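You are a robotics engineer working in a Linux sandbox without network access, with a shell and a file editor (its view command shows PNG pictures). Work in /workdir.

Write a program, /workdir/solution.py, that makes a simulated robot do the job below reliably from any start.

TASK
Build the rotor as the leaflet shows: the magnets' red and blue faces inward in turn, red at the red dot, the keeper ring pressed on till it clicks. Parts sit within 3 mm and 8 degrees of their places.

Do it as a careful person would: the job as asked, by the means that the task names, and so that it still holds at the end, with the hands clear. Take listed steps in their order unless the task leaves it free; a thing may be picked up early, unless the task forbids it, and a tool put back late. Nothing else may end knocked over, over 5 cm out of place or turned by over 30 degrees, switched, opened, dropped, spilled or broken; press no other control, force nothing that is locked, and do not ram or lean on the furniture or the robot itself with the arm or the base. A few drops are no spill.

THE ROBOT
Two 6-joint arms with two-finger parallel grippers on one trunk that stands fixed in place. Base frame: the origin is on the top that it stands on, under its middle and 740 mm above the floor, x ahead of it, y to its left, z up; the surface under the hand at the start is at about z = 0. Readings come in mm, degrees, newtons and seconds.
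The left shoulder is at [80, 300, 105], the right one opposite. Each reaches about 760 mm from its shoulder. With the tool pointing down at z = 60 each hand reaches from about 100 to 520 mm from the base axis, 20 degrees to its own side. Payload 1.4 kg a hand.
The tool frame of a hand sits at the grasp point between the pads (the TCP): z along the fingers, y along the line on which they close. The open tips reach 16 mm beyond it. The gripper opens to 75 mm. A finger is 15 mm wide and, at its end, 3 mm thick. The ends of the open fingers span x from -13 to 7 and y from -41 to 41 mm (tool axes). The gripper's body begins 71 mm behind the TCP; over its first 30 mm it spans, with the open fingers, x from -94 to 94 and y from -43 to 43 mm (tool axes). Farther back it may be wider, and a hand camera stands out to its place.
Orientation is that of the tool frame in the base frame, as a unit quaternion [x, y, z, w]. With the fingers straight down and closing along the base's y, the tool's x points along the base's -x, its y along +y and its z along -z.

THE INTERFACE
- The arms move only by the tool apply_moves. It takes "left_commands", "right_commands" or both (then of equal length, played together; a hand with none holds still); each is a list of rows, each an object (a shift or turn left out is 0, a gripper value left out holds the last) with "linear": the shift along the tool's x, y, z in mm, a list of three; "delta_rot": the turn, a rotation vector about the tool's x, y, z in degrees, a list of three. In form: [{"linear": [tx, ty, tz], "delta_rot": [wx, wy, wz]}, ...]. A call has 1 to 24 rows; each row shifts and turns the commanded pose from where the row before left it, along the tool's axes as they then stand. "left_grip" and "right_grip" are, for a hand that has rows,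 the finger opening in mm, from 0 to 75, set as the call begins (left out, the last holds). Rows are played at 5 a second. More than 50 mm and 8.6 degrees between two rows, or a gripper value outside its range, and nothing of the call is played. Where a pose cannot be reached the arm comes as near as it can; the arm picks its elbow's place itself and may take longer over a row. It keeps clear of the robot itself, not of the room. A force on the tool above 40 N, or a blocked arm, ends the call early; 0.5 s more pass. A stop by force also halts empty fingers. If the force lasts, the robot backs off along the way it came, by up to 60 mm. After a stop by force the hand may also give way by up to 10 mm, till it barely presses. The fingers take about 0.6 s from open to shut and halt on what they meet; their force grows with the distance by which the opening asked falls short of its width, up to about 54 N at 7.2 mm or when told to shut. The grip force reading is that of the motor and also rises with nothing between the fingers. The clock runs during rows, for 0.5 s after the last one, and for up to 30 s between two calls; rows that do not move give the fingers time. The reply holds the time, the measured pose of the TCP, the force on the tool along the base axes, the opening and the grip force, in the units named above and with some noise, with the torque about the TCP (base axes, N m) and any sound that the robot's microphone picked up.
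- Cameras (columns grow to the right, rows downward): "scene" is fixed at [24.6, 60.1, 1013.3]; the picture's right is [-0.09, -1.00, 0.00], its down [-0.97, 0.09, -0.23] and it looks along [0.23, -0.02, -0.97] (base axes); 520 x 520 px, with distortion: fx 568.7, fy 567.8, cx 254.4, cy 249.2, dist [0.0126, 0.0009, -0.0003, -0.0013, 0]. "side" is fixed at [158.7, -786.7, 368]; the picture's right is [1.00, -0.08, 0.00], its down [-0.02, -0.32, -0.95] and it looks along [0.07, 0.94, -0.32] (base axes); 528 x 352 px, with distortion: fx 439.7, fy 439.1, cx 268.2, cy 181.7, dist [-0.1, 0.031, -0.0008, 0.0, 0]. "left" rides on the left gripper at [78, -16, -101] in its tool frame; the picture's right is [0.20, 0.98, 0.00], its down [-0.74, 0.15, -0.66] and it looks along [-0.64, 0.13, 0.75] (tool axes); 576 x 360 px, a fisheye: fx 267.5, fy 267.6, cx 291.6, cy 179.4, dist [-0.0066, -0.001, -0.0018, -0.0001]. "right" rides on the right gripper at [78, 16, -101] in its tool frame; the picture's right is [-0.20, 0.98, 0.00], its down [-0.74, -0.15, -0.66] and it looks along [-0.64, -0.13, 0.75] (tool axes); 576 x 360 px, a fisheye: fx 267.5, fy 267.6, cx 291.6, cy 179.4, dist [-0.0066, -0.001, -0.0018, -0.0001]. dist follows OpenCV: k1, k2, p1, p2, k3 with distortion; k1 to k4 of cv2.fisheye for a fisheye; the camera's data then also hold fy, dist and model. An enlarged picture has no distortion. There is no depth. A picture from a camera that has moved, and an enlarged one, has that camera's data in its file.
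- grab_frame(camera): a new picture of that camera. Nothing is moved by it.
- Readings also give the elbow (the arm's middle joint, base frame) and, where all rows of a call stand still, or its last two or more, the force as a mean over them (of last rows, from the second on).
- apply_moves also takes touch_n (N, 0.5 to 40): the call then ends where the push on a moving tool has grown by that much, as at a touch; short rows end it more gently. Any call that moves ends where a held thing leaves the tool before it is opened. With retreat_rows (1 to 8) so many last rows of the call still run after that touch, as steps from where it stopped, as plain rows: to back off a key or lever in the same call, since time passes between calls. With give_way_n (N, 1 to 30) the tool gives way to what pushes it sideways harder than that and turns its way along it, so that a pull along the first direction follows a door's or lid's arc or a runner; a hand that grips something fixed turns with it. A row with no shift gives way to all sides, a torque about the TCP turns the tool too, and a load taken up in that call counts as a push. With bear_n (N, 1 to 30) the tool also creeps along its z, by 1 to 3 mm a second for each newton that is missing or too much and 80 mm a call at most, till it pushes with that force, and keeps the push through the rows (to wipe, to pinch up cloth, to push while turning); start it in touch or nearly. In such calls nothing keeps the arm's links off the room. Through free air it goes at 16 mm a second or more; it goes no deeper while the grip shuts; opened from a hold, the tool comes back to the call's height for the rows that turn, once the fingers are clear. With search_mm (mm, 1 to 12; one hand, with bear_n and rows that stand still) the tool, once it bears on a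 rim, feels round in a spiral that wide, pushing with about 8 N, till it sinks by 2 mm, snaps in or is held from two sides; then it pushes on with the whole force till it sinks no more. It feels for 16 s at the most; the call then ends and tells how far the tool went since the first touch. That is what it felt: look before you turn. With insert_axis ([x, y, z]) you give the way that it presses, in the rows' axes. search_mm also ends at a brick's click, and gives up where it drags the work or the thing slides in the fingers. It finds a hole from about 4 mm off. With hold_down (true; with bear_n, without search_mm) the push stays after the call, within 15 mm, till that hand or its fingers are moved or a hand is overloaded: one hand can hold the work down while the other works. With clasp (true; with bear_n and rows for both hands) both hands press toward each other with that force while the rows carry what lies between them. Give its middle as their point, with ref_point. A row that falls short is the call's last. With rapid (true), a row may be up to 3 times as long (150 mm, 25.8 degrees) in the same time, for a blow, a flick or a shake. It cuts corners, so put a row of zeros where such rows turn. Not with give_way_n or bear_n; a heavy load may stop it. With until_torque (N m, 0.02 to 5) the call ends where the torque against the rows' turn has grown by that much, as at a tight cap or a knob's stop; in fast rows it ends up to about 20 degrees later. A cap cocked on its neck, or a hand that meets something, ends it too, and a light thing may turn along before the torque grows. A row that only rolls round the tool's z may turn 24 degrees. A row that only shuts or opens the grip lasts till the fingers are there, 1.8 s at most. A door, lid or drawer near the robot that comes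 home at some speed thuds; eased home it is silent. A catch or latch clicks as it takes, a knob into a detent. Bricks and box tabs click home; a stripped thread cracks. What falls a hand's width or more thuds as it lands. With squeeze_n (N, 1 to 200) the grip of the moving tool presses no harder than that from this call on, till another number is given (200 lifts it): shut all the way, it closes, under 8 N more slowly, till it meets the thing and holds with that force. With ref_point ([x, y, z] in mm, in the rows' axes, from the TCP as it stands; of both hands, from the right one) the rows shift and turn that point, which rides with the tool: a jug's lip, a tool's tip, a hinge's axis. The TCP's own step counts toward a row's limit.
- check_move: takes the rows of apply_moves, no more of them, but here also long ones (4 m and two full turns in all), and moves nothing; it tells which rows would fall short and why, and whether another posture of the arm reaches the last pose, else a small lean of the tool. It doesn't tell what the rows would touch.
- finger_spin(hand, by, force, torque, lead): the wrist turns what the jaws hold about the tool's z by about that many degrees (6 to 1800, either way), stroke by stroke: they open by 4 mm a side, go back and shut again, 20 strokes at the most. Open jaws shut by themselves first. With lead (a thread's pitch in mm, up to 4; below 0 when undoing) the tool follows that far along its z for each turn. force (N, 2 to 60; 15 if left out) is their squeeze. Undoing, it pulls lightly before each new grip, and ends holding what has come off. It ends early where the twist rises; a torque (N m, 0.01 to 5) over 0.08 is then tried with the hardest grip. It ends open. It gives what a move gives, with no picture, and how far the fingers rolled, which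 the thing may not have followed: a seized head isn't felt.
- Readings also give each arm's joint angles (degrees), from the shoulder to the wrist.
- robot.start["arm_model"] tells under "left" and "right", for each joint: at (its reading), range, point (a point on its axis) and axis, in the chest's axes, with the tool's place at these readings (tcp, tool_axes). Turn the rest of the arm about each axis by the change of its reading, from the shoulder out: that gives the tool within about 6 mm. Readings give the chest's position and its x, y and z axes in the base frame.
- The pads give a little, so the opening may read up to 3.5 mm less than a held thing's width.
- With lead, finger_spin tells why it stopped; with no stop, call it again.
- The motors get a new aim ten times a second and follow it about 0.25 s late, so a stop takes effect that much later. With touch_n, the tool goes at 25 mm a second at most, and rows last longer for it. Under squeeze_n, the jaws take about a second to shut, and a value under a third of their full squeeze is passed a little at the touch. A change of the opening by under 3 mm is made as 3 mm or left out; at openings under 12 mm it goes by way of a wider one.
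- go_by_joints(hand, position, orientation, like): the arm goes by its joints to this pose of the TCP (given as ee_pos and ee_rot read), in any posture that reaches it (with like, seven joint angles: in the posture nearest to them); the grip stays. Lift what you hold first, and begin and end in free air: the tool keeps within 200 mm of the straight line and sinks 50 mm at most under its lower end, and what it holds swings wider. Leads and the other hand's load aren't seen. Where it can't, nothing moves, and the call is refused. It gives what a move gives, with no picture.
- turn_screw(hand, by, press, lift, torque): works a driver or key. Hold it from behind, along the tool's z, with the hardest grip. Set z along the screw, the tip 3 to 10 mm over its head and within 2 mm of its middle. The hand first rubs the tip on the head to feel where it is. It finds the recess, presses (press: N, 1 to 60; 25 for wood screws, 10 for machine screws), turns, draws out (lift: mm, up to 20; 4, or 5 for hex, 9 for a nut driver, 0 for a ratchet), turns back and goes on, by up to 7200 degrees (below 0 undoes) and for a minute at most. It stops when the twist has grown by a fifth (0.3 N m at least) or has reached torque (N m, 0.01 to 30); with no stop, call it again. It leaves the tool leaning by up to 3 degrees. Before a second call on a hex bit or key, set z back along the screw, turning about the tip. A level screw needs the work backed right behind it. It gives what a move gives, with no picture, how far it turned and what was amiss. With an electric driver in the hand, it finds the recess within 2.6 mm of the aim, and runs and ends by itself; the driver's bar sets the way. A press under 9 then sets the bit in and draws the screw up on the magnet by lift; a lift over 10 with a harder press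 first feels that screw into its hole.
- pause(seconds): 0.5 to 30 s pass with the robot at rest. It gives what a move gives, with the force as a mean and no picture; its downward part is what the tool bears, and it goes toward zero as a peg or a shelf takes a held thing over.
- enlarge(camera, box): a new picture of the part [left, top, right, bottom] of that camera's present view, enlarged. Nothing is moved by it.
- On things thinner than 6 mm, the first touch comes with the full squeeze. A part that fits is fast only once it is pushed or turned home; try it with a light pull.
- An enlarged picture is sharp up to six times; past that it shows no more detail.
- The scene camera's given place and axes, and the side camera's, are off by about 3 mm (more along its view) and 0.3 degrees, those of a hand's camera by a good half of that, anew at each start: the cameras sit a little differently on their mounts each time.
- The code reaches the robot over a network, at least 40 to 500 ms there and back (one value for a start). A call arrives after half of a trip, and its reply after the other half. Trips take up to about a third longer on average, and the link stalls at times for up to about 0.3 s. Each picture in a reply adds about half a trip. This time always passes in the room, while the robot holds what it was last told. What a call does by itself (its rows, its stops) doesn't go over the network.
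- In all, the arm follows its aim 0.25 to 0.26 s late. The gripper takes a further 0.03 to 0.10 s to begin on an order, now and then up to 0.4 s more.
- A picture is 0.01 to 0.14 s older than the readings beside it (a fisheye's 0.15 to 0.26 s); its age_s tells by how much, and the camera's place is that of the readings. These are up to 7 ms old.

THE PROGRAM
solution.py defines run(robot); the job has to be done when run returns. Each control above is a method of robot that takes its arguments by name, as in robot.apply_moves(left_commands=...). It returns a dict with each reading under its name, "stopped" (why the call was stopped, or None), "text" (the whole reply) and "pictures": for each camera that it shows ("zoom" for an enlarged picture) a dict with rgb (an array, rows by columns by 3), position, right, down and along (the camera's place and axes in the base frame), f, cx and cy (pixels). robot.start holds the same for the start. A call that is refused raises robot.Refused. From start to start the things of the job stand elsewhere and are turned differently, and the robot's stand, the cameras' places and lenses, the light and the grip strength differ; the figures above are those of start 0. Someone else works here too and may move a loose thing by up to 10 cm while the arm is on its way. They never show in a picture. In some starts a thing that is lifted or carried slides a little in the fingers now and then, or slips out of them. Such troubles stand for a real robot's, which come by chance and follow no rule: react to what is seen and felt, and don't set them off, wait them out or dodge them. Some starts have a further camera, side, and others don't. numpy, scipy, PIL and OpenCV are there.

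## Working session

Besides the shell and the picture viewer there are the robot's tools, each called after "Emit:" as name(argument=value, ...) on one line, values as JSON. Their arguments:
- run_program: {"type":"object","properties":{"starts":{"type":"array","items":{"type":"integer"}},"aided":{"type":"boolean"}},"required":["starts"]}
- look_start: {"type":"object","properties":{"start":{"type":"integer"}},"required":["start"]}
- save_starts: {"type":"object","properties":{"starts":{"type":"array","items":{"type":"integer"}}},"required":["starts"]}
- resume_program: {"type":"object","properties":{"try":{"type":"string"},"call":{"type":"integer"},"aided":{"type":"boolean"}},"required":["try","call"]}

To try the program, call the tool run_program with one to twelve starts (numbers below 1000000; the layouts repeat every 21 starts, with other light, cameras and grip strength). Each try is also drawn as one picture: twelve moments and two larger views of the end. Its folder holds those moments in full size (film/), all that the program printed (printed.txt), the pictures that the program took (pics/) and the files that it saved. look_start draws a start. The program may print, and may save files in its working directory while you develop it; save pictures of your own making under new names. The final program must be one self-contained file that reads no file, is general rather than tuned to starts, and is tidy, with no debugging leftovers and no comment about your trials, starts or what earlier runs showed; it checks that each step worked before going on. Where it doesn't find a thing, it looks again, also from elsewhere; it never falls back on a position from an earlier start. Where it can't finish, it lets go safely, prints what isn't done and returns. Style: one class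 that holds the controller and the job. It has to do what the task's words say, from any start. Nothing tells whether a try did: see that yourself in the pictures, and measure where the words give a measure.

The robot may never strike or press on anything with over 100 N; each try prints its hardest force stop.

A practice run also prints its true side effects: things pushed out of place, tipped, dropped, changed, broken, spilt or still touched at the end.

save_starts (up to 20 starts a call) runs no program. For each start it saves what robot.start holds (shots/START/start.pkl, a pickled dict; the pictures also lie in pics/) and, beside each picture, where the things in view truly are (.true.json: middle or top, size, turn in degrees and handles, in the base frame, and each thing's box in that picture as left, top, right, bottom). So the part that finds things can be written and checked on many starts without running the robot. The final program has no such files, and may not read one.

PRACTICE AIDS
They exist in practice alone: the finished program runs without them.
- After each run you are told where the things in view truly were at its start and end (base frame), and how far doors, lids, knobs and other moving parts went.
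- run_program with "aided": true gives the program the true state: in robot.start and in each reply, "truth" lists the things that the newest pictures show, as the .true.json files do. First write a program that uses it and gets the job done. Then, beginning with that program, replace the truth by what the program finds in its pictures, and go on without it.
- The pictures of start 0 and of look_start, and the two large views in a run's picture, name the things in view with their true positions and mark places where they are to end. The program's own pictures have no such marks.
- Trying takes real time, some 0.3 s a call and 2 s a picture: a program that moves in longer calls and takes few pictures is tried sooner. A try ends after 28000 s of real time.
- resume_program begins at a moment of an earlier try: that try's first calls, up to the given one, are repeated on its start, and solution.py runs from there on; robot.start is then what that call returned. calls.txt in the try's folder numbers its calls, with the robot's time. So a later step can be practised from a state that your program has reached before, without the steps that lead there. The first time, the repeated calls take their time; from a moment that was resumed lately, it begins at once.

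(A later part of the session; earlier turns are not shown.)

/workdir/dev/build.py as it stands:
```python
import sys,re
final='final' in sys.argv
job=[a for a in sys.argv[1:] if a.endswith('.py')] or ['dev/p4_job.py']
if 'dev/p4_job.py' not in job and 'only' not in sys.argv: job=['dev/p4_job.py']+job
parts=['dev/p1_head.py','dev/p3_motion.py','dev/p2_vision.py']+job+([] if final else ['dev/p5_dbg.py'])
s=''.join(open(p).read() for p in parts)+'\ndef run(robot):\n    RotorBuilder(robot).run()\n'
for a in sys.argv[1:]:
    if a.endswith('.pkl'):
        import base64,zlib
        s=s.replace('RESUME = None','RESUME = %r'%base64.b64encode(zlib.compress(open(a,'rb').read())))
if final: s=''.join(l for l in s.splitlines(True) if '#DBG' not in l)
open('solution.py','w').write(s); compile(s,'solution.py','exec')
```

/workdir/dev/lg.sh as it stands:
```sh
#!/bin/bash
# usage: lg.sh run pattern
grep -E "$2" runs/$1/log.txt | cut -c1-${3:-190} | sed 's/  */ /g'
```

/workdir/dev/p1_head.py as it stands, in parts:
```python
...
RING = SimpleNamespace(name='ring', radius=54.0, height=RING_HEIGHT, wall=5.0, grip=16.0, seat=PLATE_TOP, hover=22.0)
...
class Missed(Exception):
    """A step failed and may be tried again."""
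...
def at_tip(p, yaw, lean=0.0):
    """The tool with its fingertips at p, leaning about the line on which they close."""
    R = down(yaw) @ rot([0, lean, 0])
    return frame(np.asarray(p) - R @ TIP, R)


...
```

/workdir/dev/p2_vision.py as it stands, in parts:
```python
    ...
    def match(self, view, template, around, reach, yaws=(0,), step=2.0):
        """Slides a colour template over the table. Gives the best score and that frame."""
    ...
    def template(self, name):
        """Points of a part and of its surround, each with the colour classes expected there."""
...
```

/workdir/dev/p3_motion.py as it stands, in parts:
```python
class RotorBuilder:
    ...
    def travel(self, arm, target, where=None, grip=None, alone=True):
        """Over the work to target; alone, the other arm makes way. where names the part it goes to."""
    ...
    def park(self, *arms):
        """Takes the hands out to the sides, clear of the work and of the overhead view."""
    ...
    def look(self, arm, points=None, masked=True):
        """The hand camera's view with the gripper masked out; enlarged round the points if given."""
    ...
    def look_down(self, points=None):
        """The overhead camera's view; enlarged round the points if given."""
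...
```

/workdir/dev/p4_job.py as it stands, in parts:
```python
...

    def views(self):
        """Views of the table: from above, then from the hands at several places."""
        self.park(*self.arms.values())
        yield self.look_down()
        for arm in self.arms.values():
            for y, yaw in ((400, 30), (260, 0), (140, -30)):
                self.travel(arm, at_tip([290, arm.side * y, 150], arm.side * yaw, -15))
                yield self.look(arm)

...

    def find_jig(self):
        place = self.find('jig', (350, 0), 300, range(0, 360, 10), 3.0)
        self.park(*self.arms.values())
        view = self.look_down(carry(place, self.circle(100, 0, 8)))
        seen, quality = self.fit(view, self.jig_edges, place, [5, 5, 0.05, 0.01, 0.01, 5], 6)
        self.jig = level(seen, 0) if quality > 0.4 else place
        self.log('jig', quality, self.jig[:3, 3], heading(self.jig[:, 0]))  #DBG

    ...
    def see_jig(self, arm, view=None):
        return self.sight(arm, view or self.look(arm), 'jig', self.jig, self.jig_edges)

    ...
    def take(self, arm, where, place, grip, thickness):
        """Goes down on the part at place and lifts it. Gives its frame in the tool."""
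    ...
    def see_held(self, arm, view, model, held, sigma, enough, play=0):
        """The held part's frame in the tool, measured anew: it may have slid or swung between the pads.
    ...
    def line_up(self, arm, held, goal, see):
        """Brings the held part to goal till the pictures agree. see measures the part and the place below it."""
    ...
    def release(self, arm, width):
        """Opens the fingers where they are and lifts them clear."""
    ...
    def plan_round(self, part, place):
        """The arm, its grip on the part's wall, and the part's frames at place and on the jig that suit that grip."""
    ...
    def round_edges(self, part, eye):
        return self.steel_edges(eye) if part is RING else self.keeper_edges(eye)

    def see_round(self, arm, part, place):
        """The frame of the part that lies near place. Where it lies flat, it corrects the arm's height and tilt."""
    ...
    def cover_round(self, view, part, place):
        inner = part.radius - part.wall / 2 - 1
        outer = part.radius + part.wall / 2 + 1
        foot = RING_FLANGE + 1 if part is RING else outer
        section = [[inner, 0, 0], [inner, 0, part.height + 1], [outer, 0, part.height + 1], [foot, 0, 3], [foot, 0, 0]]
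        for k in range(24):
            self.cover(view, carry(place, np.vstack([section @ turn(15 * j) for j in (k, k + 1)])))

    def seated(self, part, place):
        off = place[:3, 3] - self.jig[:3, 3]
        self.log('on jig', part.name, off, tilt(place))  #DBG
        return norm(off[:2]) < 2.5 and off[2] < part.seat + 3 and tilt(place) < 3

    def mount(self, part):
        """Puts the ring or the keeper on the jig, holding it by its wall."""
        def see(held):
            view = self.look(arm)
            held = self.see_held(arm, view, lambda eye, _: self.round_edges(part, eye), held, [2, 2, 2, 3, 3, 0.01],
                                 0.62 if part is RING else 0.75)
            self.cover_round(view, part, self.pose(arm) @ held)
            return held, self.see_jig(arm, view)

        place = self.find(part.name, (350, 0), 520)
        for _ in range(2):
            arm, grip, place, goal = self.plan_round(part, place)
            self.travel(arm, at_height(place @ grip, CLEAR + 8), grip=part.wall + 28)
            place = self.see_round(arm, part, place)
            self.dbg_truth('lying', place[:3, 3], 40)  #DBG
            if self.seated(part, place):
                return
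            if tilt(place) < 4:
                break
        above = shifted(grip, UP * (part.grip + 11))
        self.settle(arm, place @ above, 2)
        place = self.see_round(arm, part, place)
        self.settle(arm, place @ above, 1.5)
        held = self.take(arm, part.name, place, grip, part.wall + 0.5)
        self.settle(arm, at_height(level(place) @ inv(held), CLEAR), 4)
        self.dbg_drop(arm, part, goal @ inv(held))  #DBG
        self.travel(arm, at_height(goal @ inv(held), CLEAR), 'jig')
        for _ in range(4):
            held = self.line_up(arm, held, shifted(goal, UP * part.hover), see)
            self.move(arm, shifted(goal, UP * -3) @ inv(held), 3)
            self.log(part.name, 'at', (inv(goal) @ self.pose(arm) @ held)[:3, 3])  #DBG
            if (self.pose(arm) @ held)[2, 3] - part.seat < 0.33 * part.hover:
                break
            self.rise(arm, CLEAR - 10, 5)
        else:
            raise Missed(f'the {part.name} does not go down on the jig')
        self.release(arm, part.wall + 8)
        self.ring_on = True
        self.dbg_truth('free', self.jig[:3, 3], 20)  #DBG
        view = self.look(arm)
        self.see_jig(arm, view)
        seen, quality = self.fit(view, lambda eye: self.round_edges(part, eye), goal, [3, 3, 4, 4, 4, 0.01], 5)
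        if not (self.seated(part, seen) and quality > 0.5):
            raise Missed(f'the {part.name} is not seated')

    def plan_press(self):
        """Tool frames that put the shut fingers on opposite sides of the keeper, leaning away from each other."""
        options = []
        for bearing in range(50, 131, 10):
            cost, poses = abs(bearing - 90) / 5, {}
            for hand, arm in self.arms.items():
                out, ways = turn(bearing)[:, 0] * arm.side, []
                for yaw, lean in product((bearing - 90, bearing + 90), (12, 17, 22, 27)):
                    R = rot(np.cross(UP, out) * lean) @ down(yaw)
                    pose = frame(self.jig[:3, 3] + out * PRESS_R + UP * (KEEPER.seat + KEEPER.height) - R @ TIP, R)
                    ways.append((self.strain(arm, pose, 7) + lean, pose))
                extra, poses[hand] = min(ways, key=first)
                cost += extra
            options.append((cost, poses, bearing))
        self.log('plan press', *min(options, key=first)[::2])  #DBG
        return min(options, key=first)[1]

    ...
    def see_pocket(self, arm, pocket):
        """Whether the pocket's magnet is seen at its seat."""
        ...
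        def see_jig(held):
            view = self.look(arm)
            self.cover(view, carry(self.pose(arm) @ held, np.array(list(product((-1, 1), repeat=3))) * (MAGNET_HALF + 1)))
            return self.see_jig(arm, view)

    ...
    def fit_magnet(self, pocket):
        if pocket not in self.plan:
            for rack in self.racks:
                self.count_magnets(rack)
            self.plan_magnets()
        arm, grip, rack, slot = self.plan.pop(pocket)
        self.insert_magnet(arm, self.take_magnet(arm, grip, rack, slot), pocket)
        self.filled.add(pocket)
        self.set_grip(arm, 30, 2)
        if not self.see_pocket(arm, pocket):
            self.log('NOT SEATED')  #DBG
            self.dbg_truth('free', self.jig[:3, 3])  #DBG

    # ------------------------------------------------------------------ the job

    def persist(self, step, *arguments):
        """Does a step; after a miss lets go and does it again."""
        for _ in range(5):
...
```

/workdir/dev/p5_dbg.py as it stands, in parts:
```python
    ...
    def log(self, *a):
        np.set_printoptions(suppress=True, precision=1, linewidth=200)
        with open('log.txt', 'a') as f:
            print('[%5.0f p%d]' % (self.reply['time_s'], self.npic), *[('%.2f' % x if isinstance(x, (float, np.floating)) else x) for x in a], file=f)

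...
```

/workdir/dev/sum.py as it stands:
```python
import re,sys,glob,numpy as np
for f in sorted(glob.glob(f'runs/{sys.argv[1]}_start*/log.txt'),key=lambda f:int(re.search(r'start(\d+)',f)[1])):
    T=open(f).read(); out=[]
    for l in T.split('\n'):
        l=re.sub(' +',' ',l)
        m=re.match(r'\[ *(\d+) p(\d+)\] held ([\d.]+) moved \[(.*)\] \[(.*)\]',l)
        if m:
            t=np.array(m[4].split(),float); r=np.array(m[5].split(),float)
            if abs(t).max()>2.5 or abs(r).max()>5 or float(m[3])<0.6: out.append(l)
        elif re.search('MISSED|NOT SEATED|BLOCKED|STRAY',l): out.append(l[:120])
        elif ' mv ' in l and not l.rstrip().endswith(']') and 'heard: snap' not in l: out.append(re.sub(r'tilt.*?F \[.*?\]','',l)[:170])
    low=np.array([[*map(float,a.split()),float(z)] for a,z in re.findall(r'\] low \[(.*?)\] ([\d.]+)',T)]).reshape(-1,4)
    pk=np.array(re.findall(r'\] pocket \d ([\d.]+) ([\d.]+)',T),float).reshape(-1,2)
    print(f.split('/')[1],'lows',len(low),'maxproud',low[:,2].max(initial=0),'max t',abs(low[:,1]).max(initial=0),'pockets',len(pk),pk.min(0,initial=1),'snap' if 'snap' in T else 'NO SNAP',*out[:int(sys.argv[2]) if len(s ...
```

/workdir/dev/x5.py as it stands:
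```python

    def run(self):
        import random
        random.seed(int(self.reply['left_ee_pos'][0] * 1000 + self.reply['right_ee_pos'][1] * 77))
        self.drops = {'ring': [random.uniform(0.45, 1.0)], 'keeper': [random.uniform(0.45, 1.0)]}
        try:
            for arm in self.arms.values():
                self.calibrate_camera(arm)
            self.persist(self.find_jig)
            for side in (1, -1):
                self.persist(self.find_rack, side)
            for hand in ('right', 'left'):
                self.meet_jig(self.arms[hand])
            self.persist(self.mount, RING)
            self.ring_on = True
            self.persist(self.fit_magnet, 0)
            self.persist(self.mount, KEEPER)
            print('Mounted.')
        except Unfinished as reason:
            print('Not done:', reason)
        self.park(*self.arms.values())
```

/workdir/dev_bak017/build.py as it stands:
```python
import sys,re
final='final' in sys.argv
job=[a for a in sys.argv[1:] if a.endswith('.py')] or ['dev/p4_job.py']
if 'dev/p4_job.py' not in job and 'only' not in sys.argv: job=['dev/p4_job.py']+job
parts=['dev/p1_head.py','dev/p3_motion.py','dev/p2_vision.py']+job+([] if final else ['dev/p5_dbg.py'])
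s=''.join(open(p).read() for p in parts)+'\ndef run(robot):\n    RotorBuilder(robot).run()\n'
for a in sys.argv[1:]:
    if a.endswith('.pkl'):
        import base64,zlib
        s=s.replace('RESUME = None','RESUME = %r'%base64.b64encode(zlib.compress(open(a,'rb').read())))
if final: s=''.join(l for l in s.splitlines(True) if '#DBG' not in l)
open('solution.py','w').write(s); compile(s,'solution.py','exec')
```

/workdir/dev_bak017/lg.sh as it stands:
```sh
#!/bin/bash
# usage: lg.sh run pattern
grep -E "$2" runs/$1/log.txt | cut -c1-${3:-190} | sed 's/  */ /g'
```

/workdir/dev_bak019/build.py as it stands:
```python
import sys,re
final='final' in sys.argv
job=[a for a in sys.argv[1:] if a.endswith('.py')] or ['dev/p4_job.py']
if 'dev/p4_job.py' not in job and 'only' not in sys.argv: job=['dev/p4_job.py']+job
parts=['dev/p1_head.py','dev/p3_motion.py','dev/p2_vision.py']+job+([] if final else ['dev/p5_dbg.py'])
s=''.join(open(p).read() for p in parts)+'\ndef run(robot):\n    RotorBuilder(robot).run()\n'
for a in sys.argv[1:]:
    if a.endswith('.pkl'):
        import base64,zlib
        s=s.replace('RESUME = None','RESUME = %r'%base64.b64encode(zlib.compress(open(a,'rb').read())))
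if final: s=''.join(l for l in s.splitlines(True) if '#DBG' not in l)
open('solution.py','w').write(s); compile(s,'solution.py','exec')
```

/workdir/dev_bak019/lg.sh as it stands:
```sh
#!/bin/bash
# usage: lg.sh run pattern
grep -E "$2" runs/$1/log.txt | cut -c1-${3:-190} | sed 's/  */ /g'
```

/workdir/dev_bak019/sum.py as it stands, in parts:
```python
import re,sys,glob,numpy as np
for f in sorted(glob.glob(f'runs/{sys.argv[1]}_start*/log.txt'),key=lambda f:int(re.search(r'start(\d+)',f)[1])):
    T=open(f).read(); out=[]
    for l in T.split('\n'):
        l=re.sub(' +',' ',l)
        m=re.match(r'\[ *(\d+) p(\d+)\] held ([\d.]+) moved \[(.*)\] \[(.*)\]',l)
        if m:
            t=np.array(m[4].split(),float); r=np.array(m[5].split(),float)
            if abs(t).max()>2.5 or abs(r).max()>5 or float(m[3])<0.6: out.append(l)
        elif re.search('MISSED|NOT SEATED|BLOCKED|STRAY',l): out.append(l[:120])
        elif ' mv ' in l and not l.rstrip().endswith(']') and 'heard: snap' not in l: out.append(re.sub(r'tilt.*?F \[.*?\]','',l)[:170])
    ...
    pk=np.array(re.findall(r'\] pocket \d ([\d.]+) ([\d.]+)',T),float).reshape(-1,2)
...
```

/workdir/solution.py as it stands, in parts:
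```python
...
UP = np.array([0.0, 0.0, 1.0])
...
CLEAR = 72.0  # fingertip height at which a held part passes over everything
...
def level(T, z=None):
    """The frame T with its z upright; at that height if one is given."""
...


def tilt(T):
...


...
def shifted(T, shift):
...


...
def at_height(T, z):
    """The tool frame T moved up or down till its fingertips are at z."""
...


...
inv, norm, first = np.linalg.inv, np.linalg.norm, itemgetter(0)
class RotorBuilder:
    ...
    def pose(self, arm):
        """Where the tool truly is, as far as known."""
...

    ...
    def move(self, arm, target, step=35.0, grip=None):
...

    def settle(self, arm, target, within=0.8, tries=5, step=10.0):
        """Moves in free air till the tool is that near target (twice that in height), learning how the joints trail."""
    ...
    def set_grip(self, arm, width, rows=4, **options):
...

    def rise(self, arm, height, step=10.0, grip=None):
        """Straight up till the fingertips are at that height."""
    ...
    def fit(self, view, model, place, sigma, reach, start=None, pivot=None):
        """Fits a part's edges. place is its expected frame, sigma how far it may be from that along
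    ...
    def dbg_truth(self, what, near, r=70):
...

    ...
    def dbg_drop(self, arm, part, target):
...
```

View /workdir/dev/m.png

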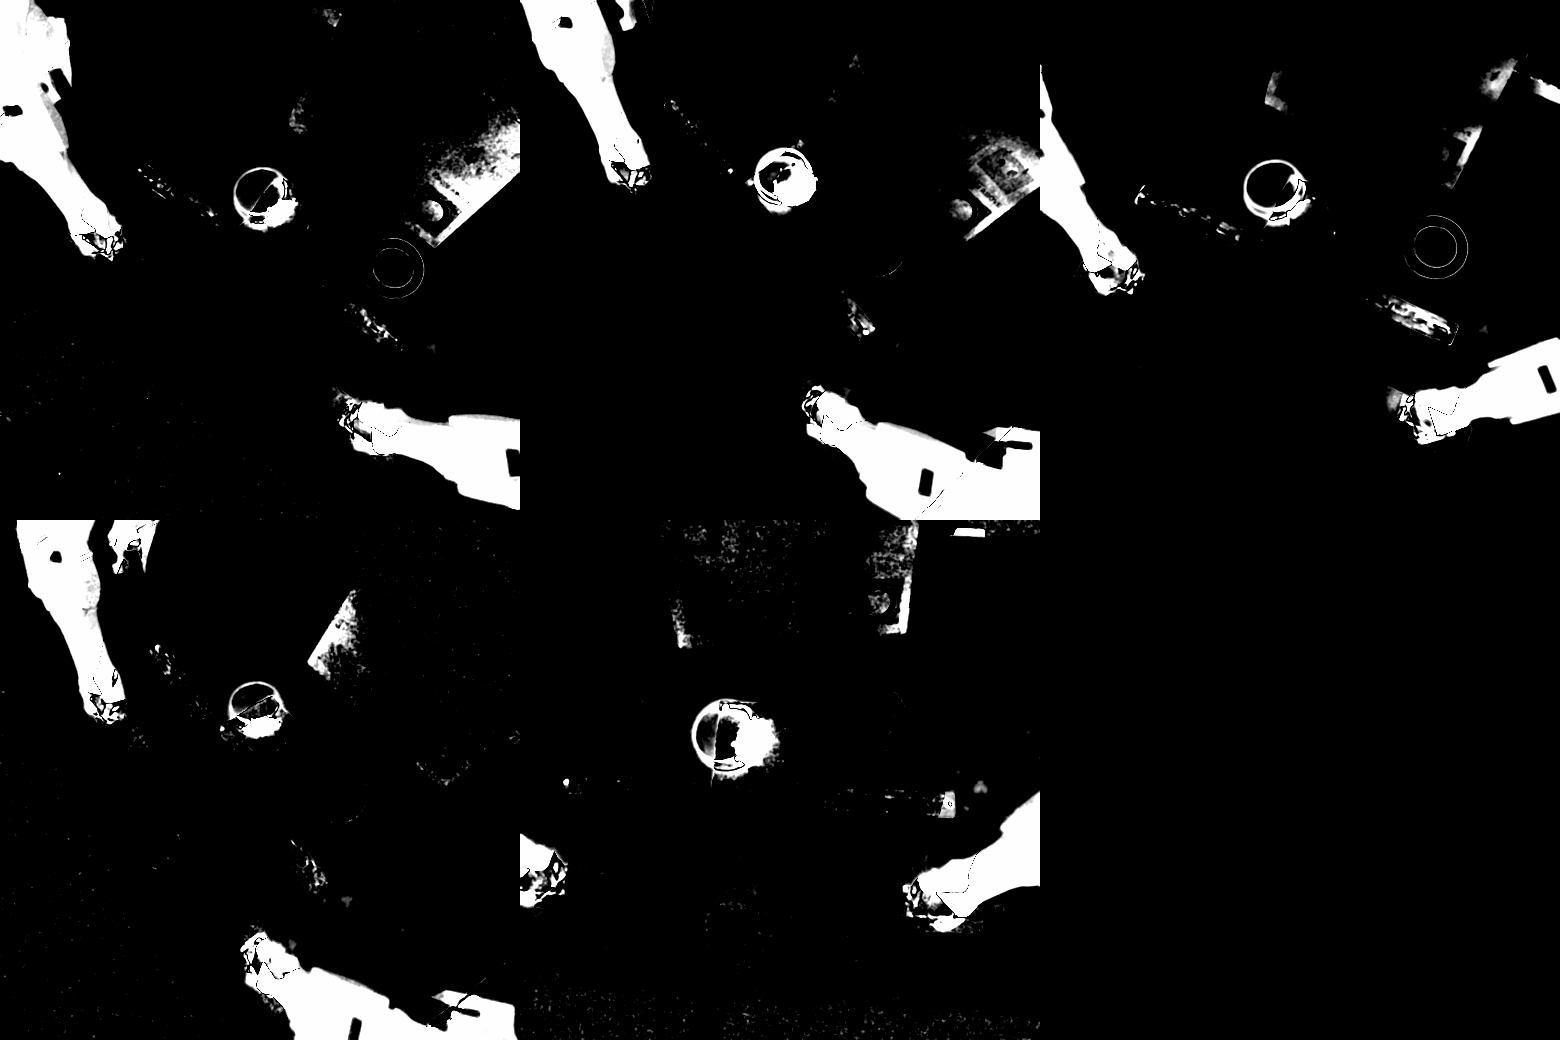

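```bash
cd /workdir; python3 - <<'E'
p='dev/p4_job.py'; s=open(p).read()
a=s.index("    def views(self):"); b=s.index("    def find_jig(self):")
s=s[:a]+'''    def views(self, name):
        """Views of the table, each with the score that will do in it: from above, then from the hands."""
        self.park(*self.arms.values())
        view = self.look_down()
        yield view, 0.72
        if name == RING.name:
            # Fallen onto the grey jig, the ring still shows as what has changed since the start.
            change = abs(cv2.GaussianBlur(view.rgb - self.lenses['scene']['rgb'], (0, 0), 0.8)).max(2)
            view.classes[:, :, -1] = np.maximum(view.classes[:, :, -1], np.clip((12 - change) / 4, -1, 1))
            yield view, 0.38
        for arm in self.arms.values():
            for y, yaw in ((400, 30), (260, 0), (140, -30)):
                self.travel(arm, at_tip([290, arm.side * y, 150], arm.side * yaw, -15))
                yield self.look(arm), 0.75

    def find(self, name, around, reach, yaws=(0,), step=2.0):
        """The frame of a part on the table."""
        best = (-0.2, None)
        for view, enough in self.views(name):
            score, place = self.match(view, self.template(name), around, reach, yaws, step)
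            self.log('find', name, score, place[:3, 3])  #DBG
            best = max(best, (score - enough, place), key=first)
            if score > enough:
                break
        if best[1] is None:
            raise Missed(f'the {name} is not seen')
        return best[1]

'''+s[b:]
open(p,'w').write(s)
E
grep -h "find " runs/019_start*/log.txt | awk '{for(i=1;i<=NF;i++) if($i=="find") print $(i+1), $(i+2)}' | sort | awk '{if($1!=p){print; p=$1}}'; python3 dev/sum.py 019 0 | cut -c1-120; python3 dev/build.py dev/x5.py
```

```text
jig 0.75
keeper 0.95
rack 0.83
ring 0.75
019_start8 | lows | 26 | maxproud | 17.2 | max t | 2.0 | pockets | 10 | [0.89 0.85] | snap
019_start10 | lows | 21 | maxproud | 13.8 | max t | 3.3 | pockets | 10 | [0.92 0.91] | snap
019_start11 | lows | 12 | maxproud | 10.8 | max t | 1.4 | pockets | 10 | [0.93 0.91] | snap
019_start13 | lows | 12 | maxproud | 11.6 | max t | 0.7 | pockets | 10 | [0.96 0.88] | snap
019_start14 | lows | 21 | maxproud | 12.2 | max t | 1.2 | pockets | 10 | [0.94 0.88] | snap
019_start15 | lows | 14 | maxproud | 10.2 | max t | 0.7 | pockets | 10 | [0.88 0.88] | snap
019_start16 | lows | 35 | maxproud | 11.8 | max t | 1.0 | pockets | 10 | [0.95 0.88] | snap
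019_start17 | lows | 12 | maxproud | 16.5 | max t | 0.8 | pockets | 10 | [0.95 0.91] | snap
019_start18 | lows | 11 | maxproud | 10.6 | max t | 1.0 | pockets | 10 | [0.95 0.85] | snap
019_start19 | lows | 12 | maxproud | 10.6 | max t | 0.7 | pockets | 10 | [0.94 0.88] | snap
```

Emit:
run_program(starts=[21,22,23,24,25], aided=true)

```text
start 21: the program ran to its end; ended at 271 s after 155 calls; force stops 0; side effects: none; picture: runs/021_start21/film.png
truly, at the start (base frame, mm): steel rotor ring middle [379.0, 299.0, 15.0], turned 144.0 degrees; rotor magnet middle [235.0, 335.0, 20.0], turned -90.0 degrees; rotor magnet middle [235.0, 295.0, 20.0], turned -90.0 degrees; rotor magnet middle [235.0, 255.0, 20.0], turned 90.0 degrees; rotor magnet middle [235.0, 215.0, 20.0], turned -90.0 degrees; rotor magnet middle [235.0, 175.0, 20.0], turned 90.0 degrees; rotor magnet middle [235.0, -115.0, 20.0], turned 90.0 degrees; rotor magnet middle [235.0, -155.0, 20.0], turned 90.0 degrees; rotor magnet middle [235.0, -195.0, 20.0], turned -90.0 degrees; rotor magnet middle [235.0, -235.0, 20.0], turned 90.0 degrees; rotor magnet middle [235.0, -275.0, 20.0], turned -90.0 degrees; keeper ring middle [363.0, -204.0, 6.0], turned 174.0 degrees; leaflet middle [576.0, -59.0, 133.0], turned -98.0 degrees
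truly, at the end (base frame, mm): steel rotor ring middle [320.0, 30.0, 25.0], turned 165.0 degrees; rotor magnet middle [235.0, 335.0, 20.0], turned -90.0 degrees; rotor magnet middle [235.0, 295.0, 20.0], turned -90.0 degrees; rotor magnet middle [235.0, 255.0, 20.0], turned 90.0 degrees; rotor magnet middle [235.0, 215.0, 20.0], turned -90.0 degrees; rotor magnet middle [367.0, 30.0, 25.0], turned -90.0 degrees; rotor magnet middle [235.0, -115.0, 20.0], turned 90.0 degrees; rotor magnet middle [235.0, -155.0, 20.0], turned 90.0 degrees; rotor magnet middle [235.0, -195.0, 20.0], turned -90.0 degrees; rotor magnet middle [235.0, -235.0, 20.0], turned 90.0 degrees; rotor magnet middle [235.0, -275.0, 20.0], turned -90.0 degrees; keeper ring middle [321.0, 30.0, 41.0], turned 120.0 degrees; long axle middle [235.0, -965.0, 101.0], turned -90.0 degrees
Mounted.

start 22: the program ran to its end; ended at 285 s after 146 calls; force stops 0; side effects: none; picture: runs/021_start22/film.png
truly, at the start (base frame, mm): steel rotor ring middle [383.0, 314.0, 15.0], turned -47.0 degrees; rotor magnet middle [235.0, 385.0, 20.0], turned -90.0 degrees; rotor magnet middle [235.0, 345.0, 20.0], turned -90.0 degrees; rotor magnet middle [235.0, 305.0, 20.0], turned 90.0 degrees; rotor magnet middle [235.0, 265.0, 20.0], turned -90.0 degrees; rotor magnet middle [235.0, 225.0, 20.0], turned 90.0 degrees; rotor magnet middle [235.0, -65.0, 20.0], turned 90.0 degrees; rotor magnet middle [235.0, -105.0, 20.0], turned 90.0 degrees; rotor magnet middle [235.0, -145.0, 20.0], turned -90.0 degrees; rotor magnet middle [235.0, -185.0, 20.0], turned 90.0 degrees; rotor magnet middle [235.0, -225.0, 20.0], turned -90.0 degrees; keeper ring middle [368.0, -128.0, 6.0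], turned 34.0 degrees; leaflet middle [586.0, -23.0, 133.0], turned -84.0 degrees
truly, at the end (base frame, mm): steel rotor ring middle [320.0, 80.0, 25.0], turned -46.0 degrees; rotor magnet middle [235.0, 385.0, 20.0], turned -90.0 degrees; rotor magnet middle [235.0, 345.0, 20.0], turned -90.0 degrees; rotor magnet middle [235.0, 305.0, 20.0], turned 90.0 degrees; rotor magnet middle [235.0, 265.0, 20.0], turned -90.0 degrees; rotor magnet middle [368.0, 80.0, 25.0], turned -90.0 degrees; rotor magnet middle [235.0, -65.0, 20.0], turned 90.0 degrees; rotor magnet middle [235.0, -105.0, 20.0], turned 90.0 degrees; rotor magnet middle [235.0, -145.0, 20.0], turned -90.0 degrees; rotor magnet middle [235.0, -185.0, 20.0], turned 90.0 degrees; rotor magnet middle [235.0, -225.0, 20.0], turned -90.0 degrees; keeper ring middle [320.0, 80.0, 41.0], turned 66.0 degrees; long axle middle [235.0, -915.0, 101.0], turned -90.0 degrees
Mounted.

start 23: the program ran to its end; ended at 337 s after 212 calls; force stops 0; side effects: none; picture: runs/021_start23/film.png
truly, at the start (base frame, mm): steel rotor ring middle [396.0, 283.0, 15.0], turned 35.0 degrees; rotor magnet middle [235.0, 335.0, 20.0], turned -90.0 degrees; rotor magnet middle [235.0, 295.0, 20.0], turned -90.0 degrees; rotor magnet middle [235.0, 255.0, 20.0], turned 90.0 degrees; rotor magnet middle [235.0, 215.0, 20.0], turned -90.0 degrees; rotor magnet middle [235.0, 175.0, 20.0], turned 90.0 degrees; rotor magnet middle [235.0, -115.0, 20.0], turned 90.0 degrees; rotor magnet middle [235.0, -155.0, 20.0], turned 90.0 degrees; rotor magnet middle [235.0, -195.0, 20.0], turned -90.0 degrees; rotor magnet middle [235.0, -235.0, 20.0], turned 90.0 degrees; rotor magnet middle [235.0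, -275.0, 20.0], turned -90.0 degrees; keeper ring middle [381.0, -209.0, 6.0], turned -125.0 degrees; leaflet middle [611.0, 14.0, 133.0], turned -92.0 degrees
truly, at the end (base frame, mm): steel rotor ring middle [320.0, 30.0, 25.0], turned 33.0 degrees; rotor magnet middle [235.0, 335.0, 20.0], turned -90.0 degrees; rotor magnet middle [235.0, 295.0, 20.0], turned -90.0 degrees; rotor magnet middle [235.0, 255.0, 20.0], turned 90.0 degrees; rotor magnet middle [235.0, 215.0, 20.0], turned -90.0 degrees; rotor magnet middle [235.0, 175.0, 20.0], turned 90.0 degrees; rotor magnet middle [235.0, -115.0, 20.0], turned 90.0 degrees; rotor magnet middle [235.0, -155.0, 20.0], turned 90.0 degrees; rotor magnet middle [235.0, -195.0, 20.0], turned -90.0 degrees; rotor magnet middle [368.0, 30.0, 25.0], turned -90.0 degrees; rotor magnet middle [235.0, -275.0, 20.0], turned -90.0 degrees; keeper ring middle [320.0, 30.0, 41.0], turned -150.0 degrees
Mounted.

start 24: the program ran to its end; ended at 281 s after 165 calls; force stops 0; side effects: none; picture: runs/021_start24/film.png
truly, at the start (base frame, mm): steel rotor ring middle [393.0, 279.0, 15.0], turned 171.0 degrees; rotor magnet middle [235.0, 385.0, 20.0], turned -90.0 degrees; rotor magnet middle [235.0, 345.0, 20.0], turned -90.0 degrees; rotor magnet middle [235.0, 305.0, 20.0], turned 90.0 degrees; rotor magnet middle [235.0, 265.0, 20.0], turned -90.0 degrees; rotor magnet middle [235.0, 225.0, 20.0], turned 90.0 degrees; rotor magnet middle [235.0, -65.0, 20.0], turned 90.0 degrees; rotor magnet middle [235.0, -105.0, 20.0], turned 90.0 degrees; rotor magnet middle [235.0, -145.0, 20.0], turned -90.0 degrees; rotor magnet middle [235.0, -185.0, 20.0], turned 90.0 degrees; rotor magnet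 middle [235.0, -225.0, 20.0], turned -90.0 degrees; keeper ring middle [384.0, -113.0, 6.0], turned 59.0 degrees; leaflet middle [641.0, -6.0, 133.0], turned -81.0 degrees
truly, at the end (base frame, mm): steel rotor ring middle [320.0, 80.0, 25.0], turned -168.0 degrees; rotor magnet middle [235.0, 385.0, 20.0], turned -90.0 degrees; rotor magnet middle [235.0, 345.0, 20.0], turned -90.0 degrees; rotor magnet middle [235.0, 305.0, 20.0], turned 90.0 degrees; rotor magnet middle [235.0, 265.0, 20.0], turned -90.0 degrees; rotor magnet middle [367.0, 80.0, 25.0], turned -90.0 degrees; rotor magnet middle [235.0, -65.0, 20.0], turned 90.0 degrees; rotor magnet middle [235.0, -105.0, 20.0], turned 90.0 degrees; rotor magnet middle [235.0, -145.0, 20.0], turned -90.0 degrees; rotor magnet middle [235.0, -185.0, 20.0], turned 90.0 degrees; rotor magnet middle [235.0, -225.0, 20.0], turned -90.0 degrees; keeper ring middle [320.0, 80.0, 41.0], turned 48.0 degrees; long axle middle [235.0, -915.0, 101.0], turned -90.0 degrees
Mounted.

start 25: the program ran to its end; ended at 256 s after 143 calls; force stops 0; side effects: none; picture: runs/021_start25/film.png
truly, at the start (base frame, mm): steel rotor ring middle [405.0, 173.0, 15.0], turned 76.0 degrees; rotor magnet middle [235.0, 285.0, 20.0], turned -90.0 degrees; rotor magnet middle [235.0, 245.0, 20.0], turned -90.0 degrees; rotor magnet middle [235.0, 205.0, 20.0], turned 90.0 degrees; rotor magnet middle [235.0, 165.0, 20.0], turned -90.0 degrees; rotor magnet middle [235.0, 125.0, 20.0], turned 90.0 degrees; rotor magnet middle [235.0, -165.0, 20.0], turned 90.0 degrees; rotor magnet middle [235.0, -205.0, 20.0], turned 90.0 degrees; rotor magnet middle [235.0, -245.0, 20.0], turned -90.0 degrees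; rotor magnet middle [235.0, -285.0, 20.0], turned 90.0 degrees; rotor magnet middle [235.0, -325.0, 20.0], turned -90.0 degrees; keeper ring middle [383.0, -213.0, 6.0], turned 154.0 degrees; leaflet middle [627.0, -52.0, 133.0], turned -82.0 degrees
truly, at the end (base frame, mm): steel rotor ring middle [320.0, -20.0, 25.0], turned 125.0 degrees; rotor magnet middle [235.0, 285.0, 20.0], turned -90.0 degrees; rotor magnet middle [235.0, 245.0, 20.0], turned -90.0 degrees; rotor magnet middle [235.0, 205.0, 20.0], turned 90.0 degrees; rotor magnet middle [235.0, 165.0, 20.0], turned -90.0 degrees; rotor magnet middle [235.0, 125.0, 20.0], turned 90.0 degrees; rotor magnet middle [235.0, -165.0, 20.0], turned 90.0 degrees; rotor magnet middle [235.0, -205.0, 20.0], turned 90.0 degrees; rotor magnet middle [235.0, -245.0, 20.0], turned -90.0 degrees; rotor magnet middle [235.0, -285.0, 20.0], turned 90.0 degrees; rotor magnet middle [367.0, -20.0, 25.0], turned -90.0 degrees; keeper ring middle [320.0, -20.0, 41.0], turned 110.0 degrees
Mounted.
```

```bash
cd /workdir; for s in 21 22 23 24 25; do echo == $s; dev/lg.sh 021_start$s "DROP|MISSED|propped|TRUTH lying|on jig|plan (ring|keeper)| at \[|held" 130 | awk '/DROP/{f=1} f' | cut -c1-125 | head -$([ $s = 23 ] && echo 60 || echo 0); done
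```

```text
== 21
== 22
== 23
[ 46 p12] DROP ring 0.68
[ 50 p12] MISSED dropped on purpose
[ 59 p13] plan ring 4.53 left 149.69 150.98
[ 68 p14] propped 0.88 [348.4 121.9 15.2] [ 4.4 12.6] 0.88 [348.3 121.9 15.2] [ 4.7 12.8]
[ 68 p15] TRUTH lying steel r [351.0, 122.0, 29.0] yaw 8.00 tilt 13 [-5.0, 63.0]
[ 68 p15] on jig ring [30.4 88.7 15.2] 13.75
[ 68 p15] plan ring 4.52 left 148.37 150.98
[ 73 p16] propped 0.86 [348.4 121.9 15.2] [ 4.9 12.8] 0.86 [348.4 121.8 15.1] [ 4.9 12.8]
[ 73 p17] TRUTH lying steel r [351.0, 122.0, 29.0] yaw 8.00 tilt 13 [-5.0, 63.0]
[ 73 p17] on jig ring [30.5 88.6 15.1] 13.87
[ 79 p18] propped 0.74 [348.3 121.2 14.4] [ 6.4 12.9] 0.74 [348.2 121.2 14.3] [ 6.5 12.9]
[ 88 p18] mv l 9 tip [306.2 156.8 63.5] tilt [-13.6 6.6] yaw -120.5 w 0.00 F [0.5, -0.7, -0.4] stopped in row 7 (left hand)
[ 88 p18] MISSED a part slipped out of the fingers
[ 98 p19] plan ring 4.40 left 149.54 150.98
[ 108 p20] propped 0.86 [337.5 127.6 14.3] [ 3.2 13.2] 0.87 [337.5 127.7 14.4] [ 3.5 13.2]
[ 108 p21] TRUTH lying steel r [340.0, 128.0, 29.0] yaw 10.00 tilt 13 [-5.0, 62.0]
[ 108 p21] on jig ring [19.5 94.4 14.4] 13.78
[ 108 p21] plan ring 5.43 left 118.60 136.46
[ 119 p22] propped 0.71 [336.4 127.7 13.9] [ 2.2 14.8] 0.72 [336.4 127.8 13.9] [ 2.3 14.6]
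[ 119 p23] TRUTH lying steel r [340.0, 128.0, 29.0] yaw 10.00 tilt 13 [-5.0, 62.0]
[ 119 p23] on jig ring [18.5 94.6 13.9] 14.90
[ 124 p24] propped 0.66 [336. 128.1 14.2] [ 2.1 15.5] 0.66 [335.9 128.2 14.3] [ 2.1 15.6]
[ 142 p25] held 0.66 moved [-1.8 -4.2 3.6] [-3.3 1.6 0. ]
[ 146 p26] held 0.70 moved [0.1 0.2 1. ] [ 0.1 -0.3 -0. ]
[ 149 p27] held 0.74 moved [-0.1 0.1 0.4] [-0.1 0. -0. ]
[ 151 p28] held 0.74 moved [ 0.3 -0.2 0.1] [-0.1 -0.1 0. ]
[ 155 p29] held 0.73 moved [-0.1 -0.1 0. ] [ 0. -0.1 0. ]
[ 156 p30] held 0.74 moved [0.1 0.3 0.2] [ 0. 0.1 -0. ]
[ 159 p30] ring at [-0.1 0.5 0.5]
[ 164 p32] on jig ring [-0.5 -0.1 10.8] 0.63
[ 202 p37] held 1.00 moved [ 0.6 -0.3 -0.1] [ 0.1 -0. -0.2]
[ 205 p39] held 0.98 moved [-0. 0. -0.2] [ 0. -0. -0.1]
[ 209 p41] held 1.00 moved [ 0.1 -0.5 0. ] [ 0.2 0. -0.1]
[ 211 p43] held 1.00 moved [ 0.1 0.1 -0.2] [0.1 0. 0.1]
[ 217 p46] held 1.00 moved [-0.5 0.2 -0. ] [ 0.2 -0. 0. ]
[ 221 p48] held 1.00 moved [ 0.2 0.1 -0.1] [ 0. 0.2 -0.1]
[ 225 p50] held 1.00 moved [-0. -0.1 -0. ] [-0. -0. 0.2]
[ 244 p56] plan keeper 4.43 right -163.16 -144.28
[ 252 p58] TRUTH lying keeper [381.0, -209.0, 6.0] yaw -125.00 tilt 0 [0.0, 12.0]
[ 252 p58] on jig keeper [ 61.1 -243.6 0. ] 0.00
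[ 265 p59] DROP keeper 0.62
[ 268 p59] MISSED dropped on purpose
[ 277 p60] plan keeper 4.82 right -138.90 -144.28
[ 286 p61] propped 0.97 [332. -57.3 22.7] [ 2.5 -19.6] 0.97 [332. -57.3 22.6] [ 2.5 -19.8]
[ 286 p62] TRUTH lying keeper [335.0, -62.0, 28.0] yaw -116.00 tilt 21 [-9.0, 64.0]
[ 286 p62] on jig keeper [ 14.1 -90.5 22.6] 20.41
[ 286 p62] plan keeper 6.75 right -107.90 -144.28
[ 296 p63] propped 1.00 [332.2 -57.9 22.5] [ 4.2 -21. ] 1.00 [332.2 -57.9 22.4] [ 4. -21.]
[ 296 p64] TRUTH lying keeper [335.0, -62.0, 28.0] yaw -116.00 tilt 21 [-9.0, 64.0]
[ 296 p64] on jig keeper [ 14.3 -91.1 22.4] 21.90
[ 300 p65] propped 0.95 [333.3 -55.9 20.2] [ 4.1 -21. ] 0.95 [333.3 -56. 20.2] [ 4.2 -21. ]
[ 316 p66] held 1.00 moved [ 0.2 -3.8 -1. ] [0.8 0.1 0. ]
[ 320 p67] held 0.99 moved [-0.1 -0. 0.2] [-0.1 0.3 0. ]
[ 323 p68] held 0.98 moved [-0.1 -0.4 0.3] [-0. -0. 0.]
[ 325 p68] keeper at [-0.4 -1.3 0.1]
[ 329 p70] on jig keeper [-0.2 -0.1 35.3] 0.87
== 24
== 25
```

```bash
cd /workdir; cp -r dev dev_bak021; python3 - <<'E'
p='dev/p4_job.py'; s=open(p).read()
a=s.index("    def mount(self, part):"); b=s.index("    def plan_press(self):")
s=s[:a]+'''    def mount(self, part):
        """Finds the ring or the keeper, takes it by its wall and puts it on the jig."""
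        place = self.find(part.name, (350, 0), 520)
        for _ in range(2):
            arm, grip, place, goal = self.plan_round(part, place)
            self.travel(arm, at_height(place @ grip, CLEAR + 8), grip=part.wall + 28)
            place = self.see_round(arm, part, place)
            self.dbg_truth('lying', place[:3, 3], 40)  #DBG
            if self.seated(part, place):
                return
            if tilt(place) < 4:
                break
        above = shifted(grip, UP * (part.grip + 11))
        self.settle(arm, place @ above, 2)
        place = self.see_round(arm, part, place)
        self.settle(arm, place @ above, 1.5)
        held = self.take(arm, part.name, place, grip, part.wall + 0.5)
        self.settle(arm, at_height(level(place) @ inv(held), CLEAR), 4)
        self.dbg_drop(arm, part, goal @ inv(held))  #DBG
        self.lower_round(arm, part, held, goal)
        self.dbg_truth('free', self.jig[:3, 3], 20)  #DBG
        view = self.look(arm)
        self.see_jig(arm, view)
        seen, quality = self.fit(view, lambda eye: self.round_edges(part, eye), goal, [3, 3, 4, 4, 4, 0.01], 5)
        if not (self.seated(part, seen) and quality > 0.5):
            raise Missed(f'the {part.name} is not seated')

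    def lower_round(self, arm, part, held, goal):
        """Carries the held ring or keeper to goal on the jig and lets go of it there."""
        def see(held):
            view = self.look(arm)
            held = self.see_held(arm, view, lambda eye, _: self.round_edges(part, eye), held,
                                 [2, 2, 2, 3, 3, 0.01], 0.62 if part is RING else 0.75)
            self.cover_round(view, part, self.pose(arm) @ held)
            return held, self.see_jig(arm, view)

        self.travel(arm, at_height(goal @ inv(held), CLEAR), 'jig')
        for _ in range(4):
            held = self.line_up(arm, held, shifted(goal, UP * part.hover), see)
            self.move(arm, shifted(goal, UP * -3) @ inv(held), 3)
            self.log(part.name, 'at', (inv(goal) @ self.pose(arm) @ held)[:3, 3])  #DBG
            if (self.pose(arm) @ held)[2, 3] - part.seat < 0.33 * part.hover:
                self.ring_on = True
                return self.release(arm, part.wall + 8)
            self.rise(arm, CLEAR - 10, 5)
        raise Missed(f'the {part.name} does not go down on the jig')

'''+s[b:]
s=s.replace('''        self.filled.add(pocket)
        self.set_grip(arm, 30, 2)
        if not self.see_pocket(arm, pocket):
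            self.log('NOT SEATED')  #DBG
            self.dbg_truth('free', self.jig[:3, 3])  #DBG
''','''        self.filled.add(pocket)
        for width, height in ((30, CLEAR), (50, CLEAR + 25)):
            self.rise(arm, height)
            self.set_grip(arm, width, 2)
            if self.see_pocket(arm, pocket):
                return
            self.log('NOT SEATED')  #DBG
        self.filled.remove(pocket)
        raise Missed('a magnet is not seated in its pocket')
''')
open(p,'w').write(s)
E
python3 dev/build.py final; awk 'length>120' solution.py | wc -l; wc -l solution.py; python3 -m pyflakes solution.py 2>&1 | head
```

```text
8
1171 solution.py
python3.13: No module named pyflakes
```

Emit:
run_program(starts=[27])

```text
start 27: the program ran to its end; ended at 655 s after 399 calls; force stops 0; side effects: none; picture: runs/022_start27/film.png
truly, at the start (base frame, mm): steel rotor ring middle [414.0, 278.0, 15.0], turned -96.0 degrees; rotor magnet middle [235.0, 385.0, 20.0], turned -90.0 degrees; rotor magnet middle [235.0, 345.0, 20.0], turned -90.0 degrees; rotor magnet middle [235.0, 305.0, 20.0], turned 90.0 degrees; rotor magnet middle [235.0, 265.0, 20.0], turned -90.0 degrees; rotor magnet middle [235.0, 225.0, 20.0], turned 90.0 degrees; rotor magnet middle [235.0, -65.0, 20.0], turned 90.0 degrees; rotor magnet middle [235.0, -105.0, 20.0], turned 90.0 degrees; rotor magnet middle [235.0, -145.0, 20.0], turned -90.0 degrees; rotor magnet middle [235.0, -185.0, 20.0], turned 90.0 degrees; rotor magnet middle [235.0, -225.0, 20.0], turned -90.0 degrees; keeper ring middle [459.0, -154.0, 6.0], turned -60.0 degrees; leaflet middle [644.0, 189.0, 133.0], turned -89.0 degrees
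truly, at the end (base frame, mm): steel rotor ring middle [320.0, 80.0, 25.0], turned -135.0 degrees; rotor magnet middle [334.0, 36.0, 25.0], turned -162.0 degrees; rotor magnet middle [306.0, 125.0, 25.0], turned -162.0 degrees; rotor magnet middle [282.0, 108.0, 25.0], turned 54.0 degrees; rotor magnet middle [335.0, 125.0, 25.0], turned -18.0 degrees; rotor magnet middle [367.0, 80.0, 25.0], turned -90.0 degrees; rotor magnet middle [358.0, 107.0, 25.0], turned 126.0 degrees; rotor magnet middle [359.0, 52.0, 25.0], turned 54.0 degrees; rotor magnet middle [273.0, 80.0, 25.0], turned -90.0 degrees; rotor magnet middle [305.0, 35.0, 25.0], turned -18.0 degrees; rotor magnet middle [282.0, 52.0, 25.0], turned 127.0 degrees; keeper ring middle [320.0, 80.0, 40.0], turned -11.0 degrees; long axle middle [235.0, -915.0, 101.0], turned -90.0 degrees
The rotor is built.
```

View /workdir/runs/022_start27/film.png

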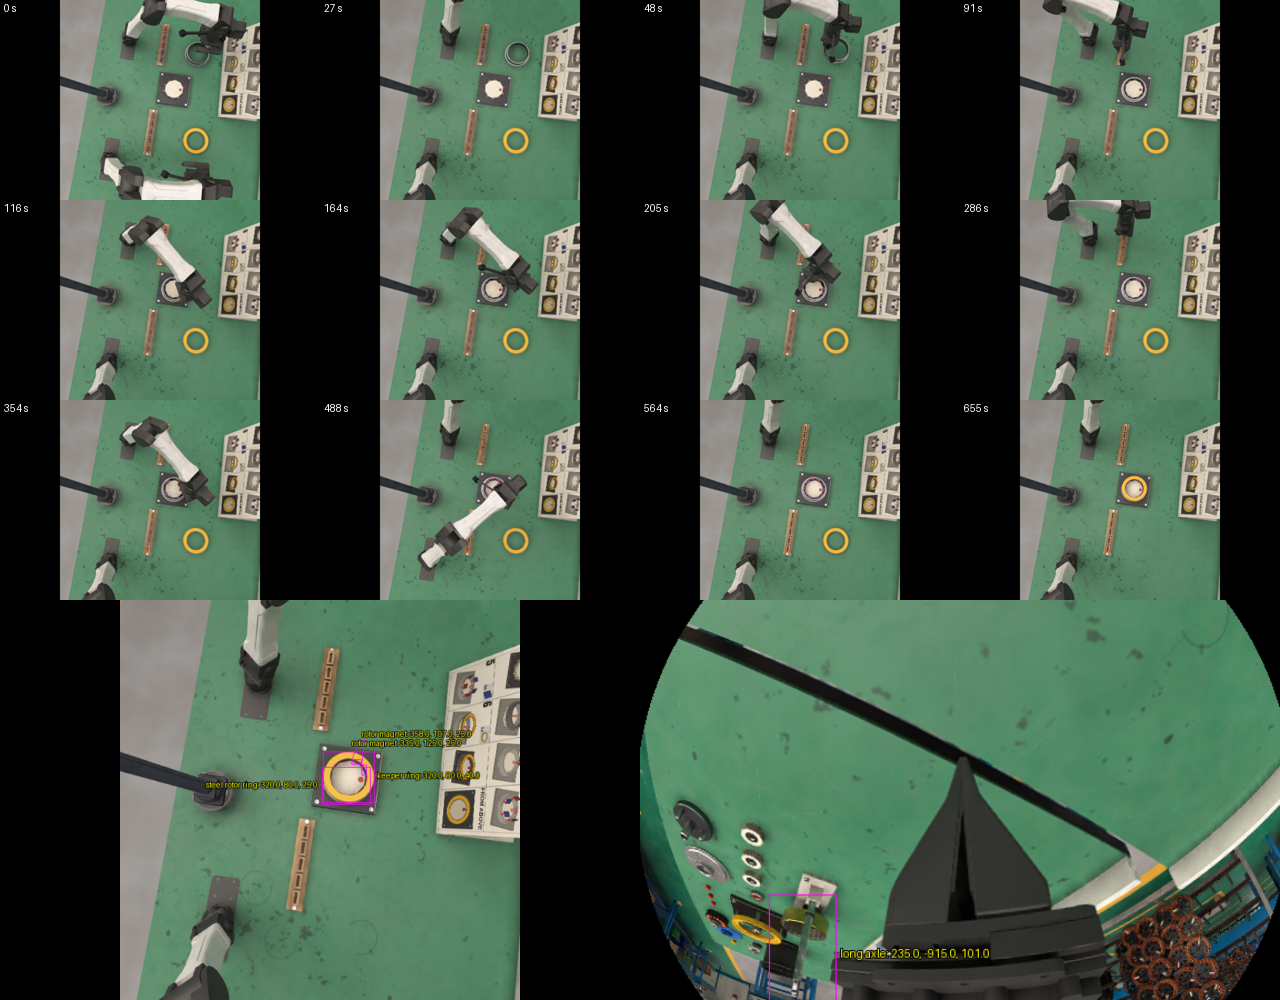

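```bash
cd /workdir; cp solution.py final_022.py; python3 dev/build.py
```

```text
(no output)
```

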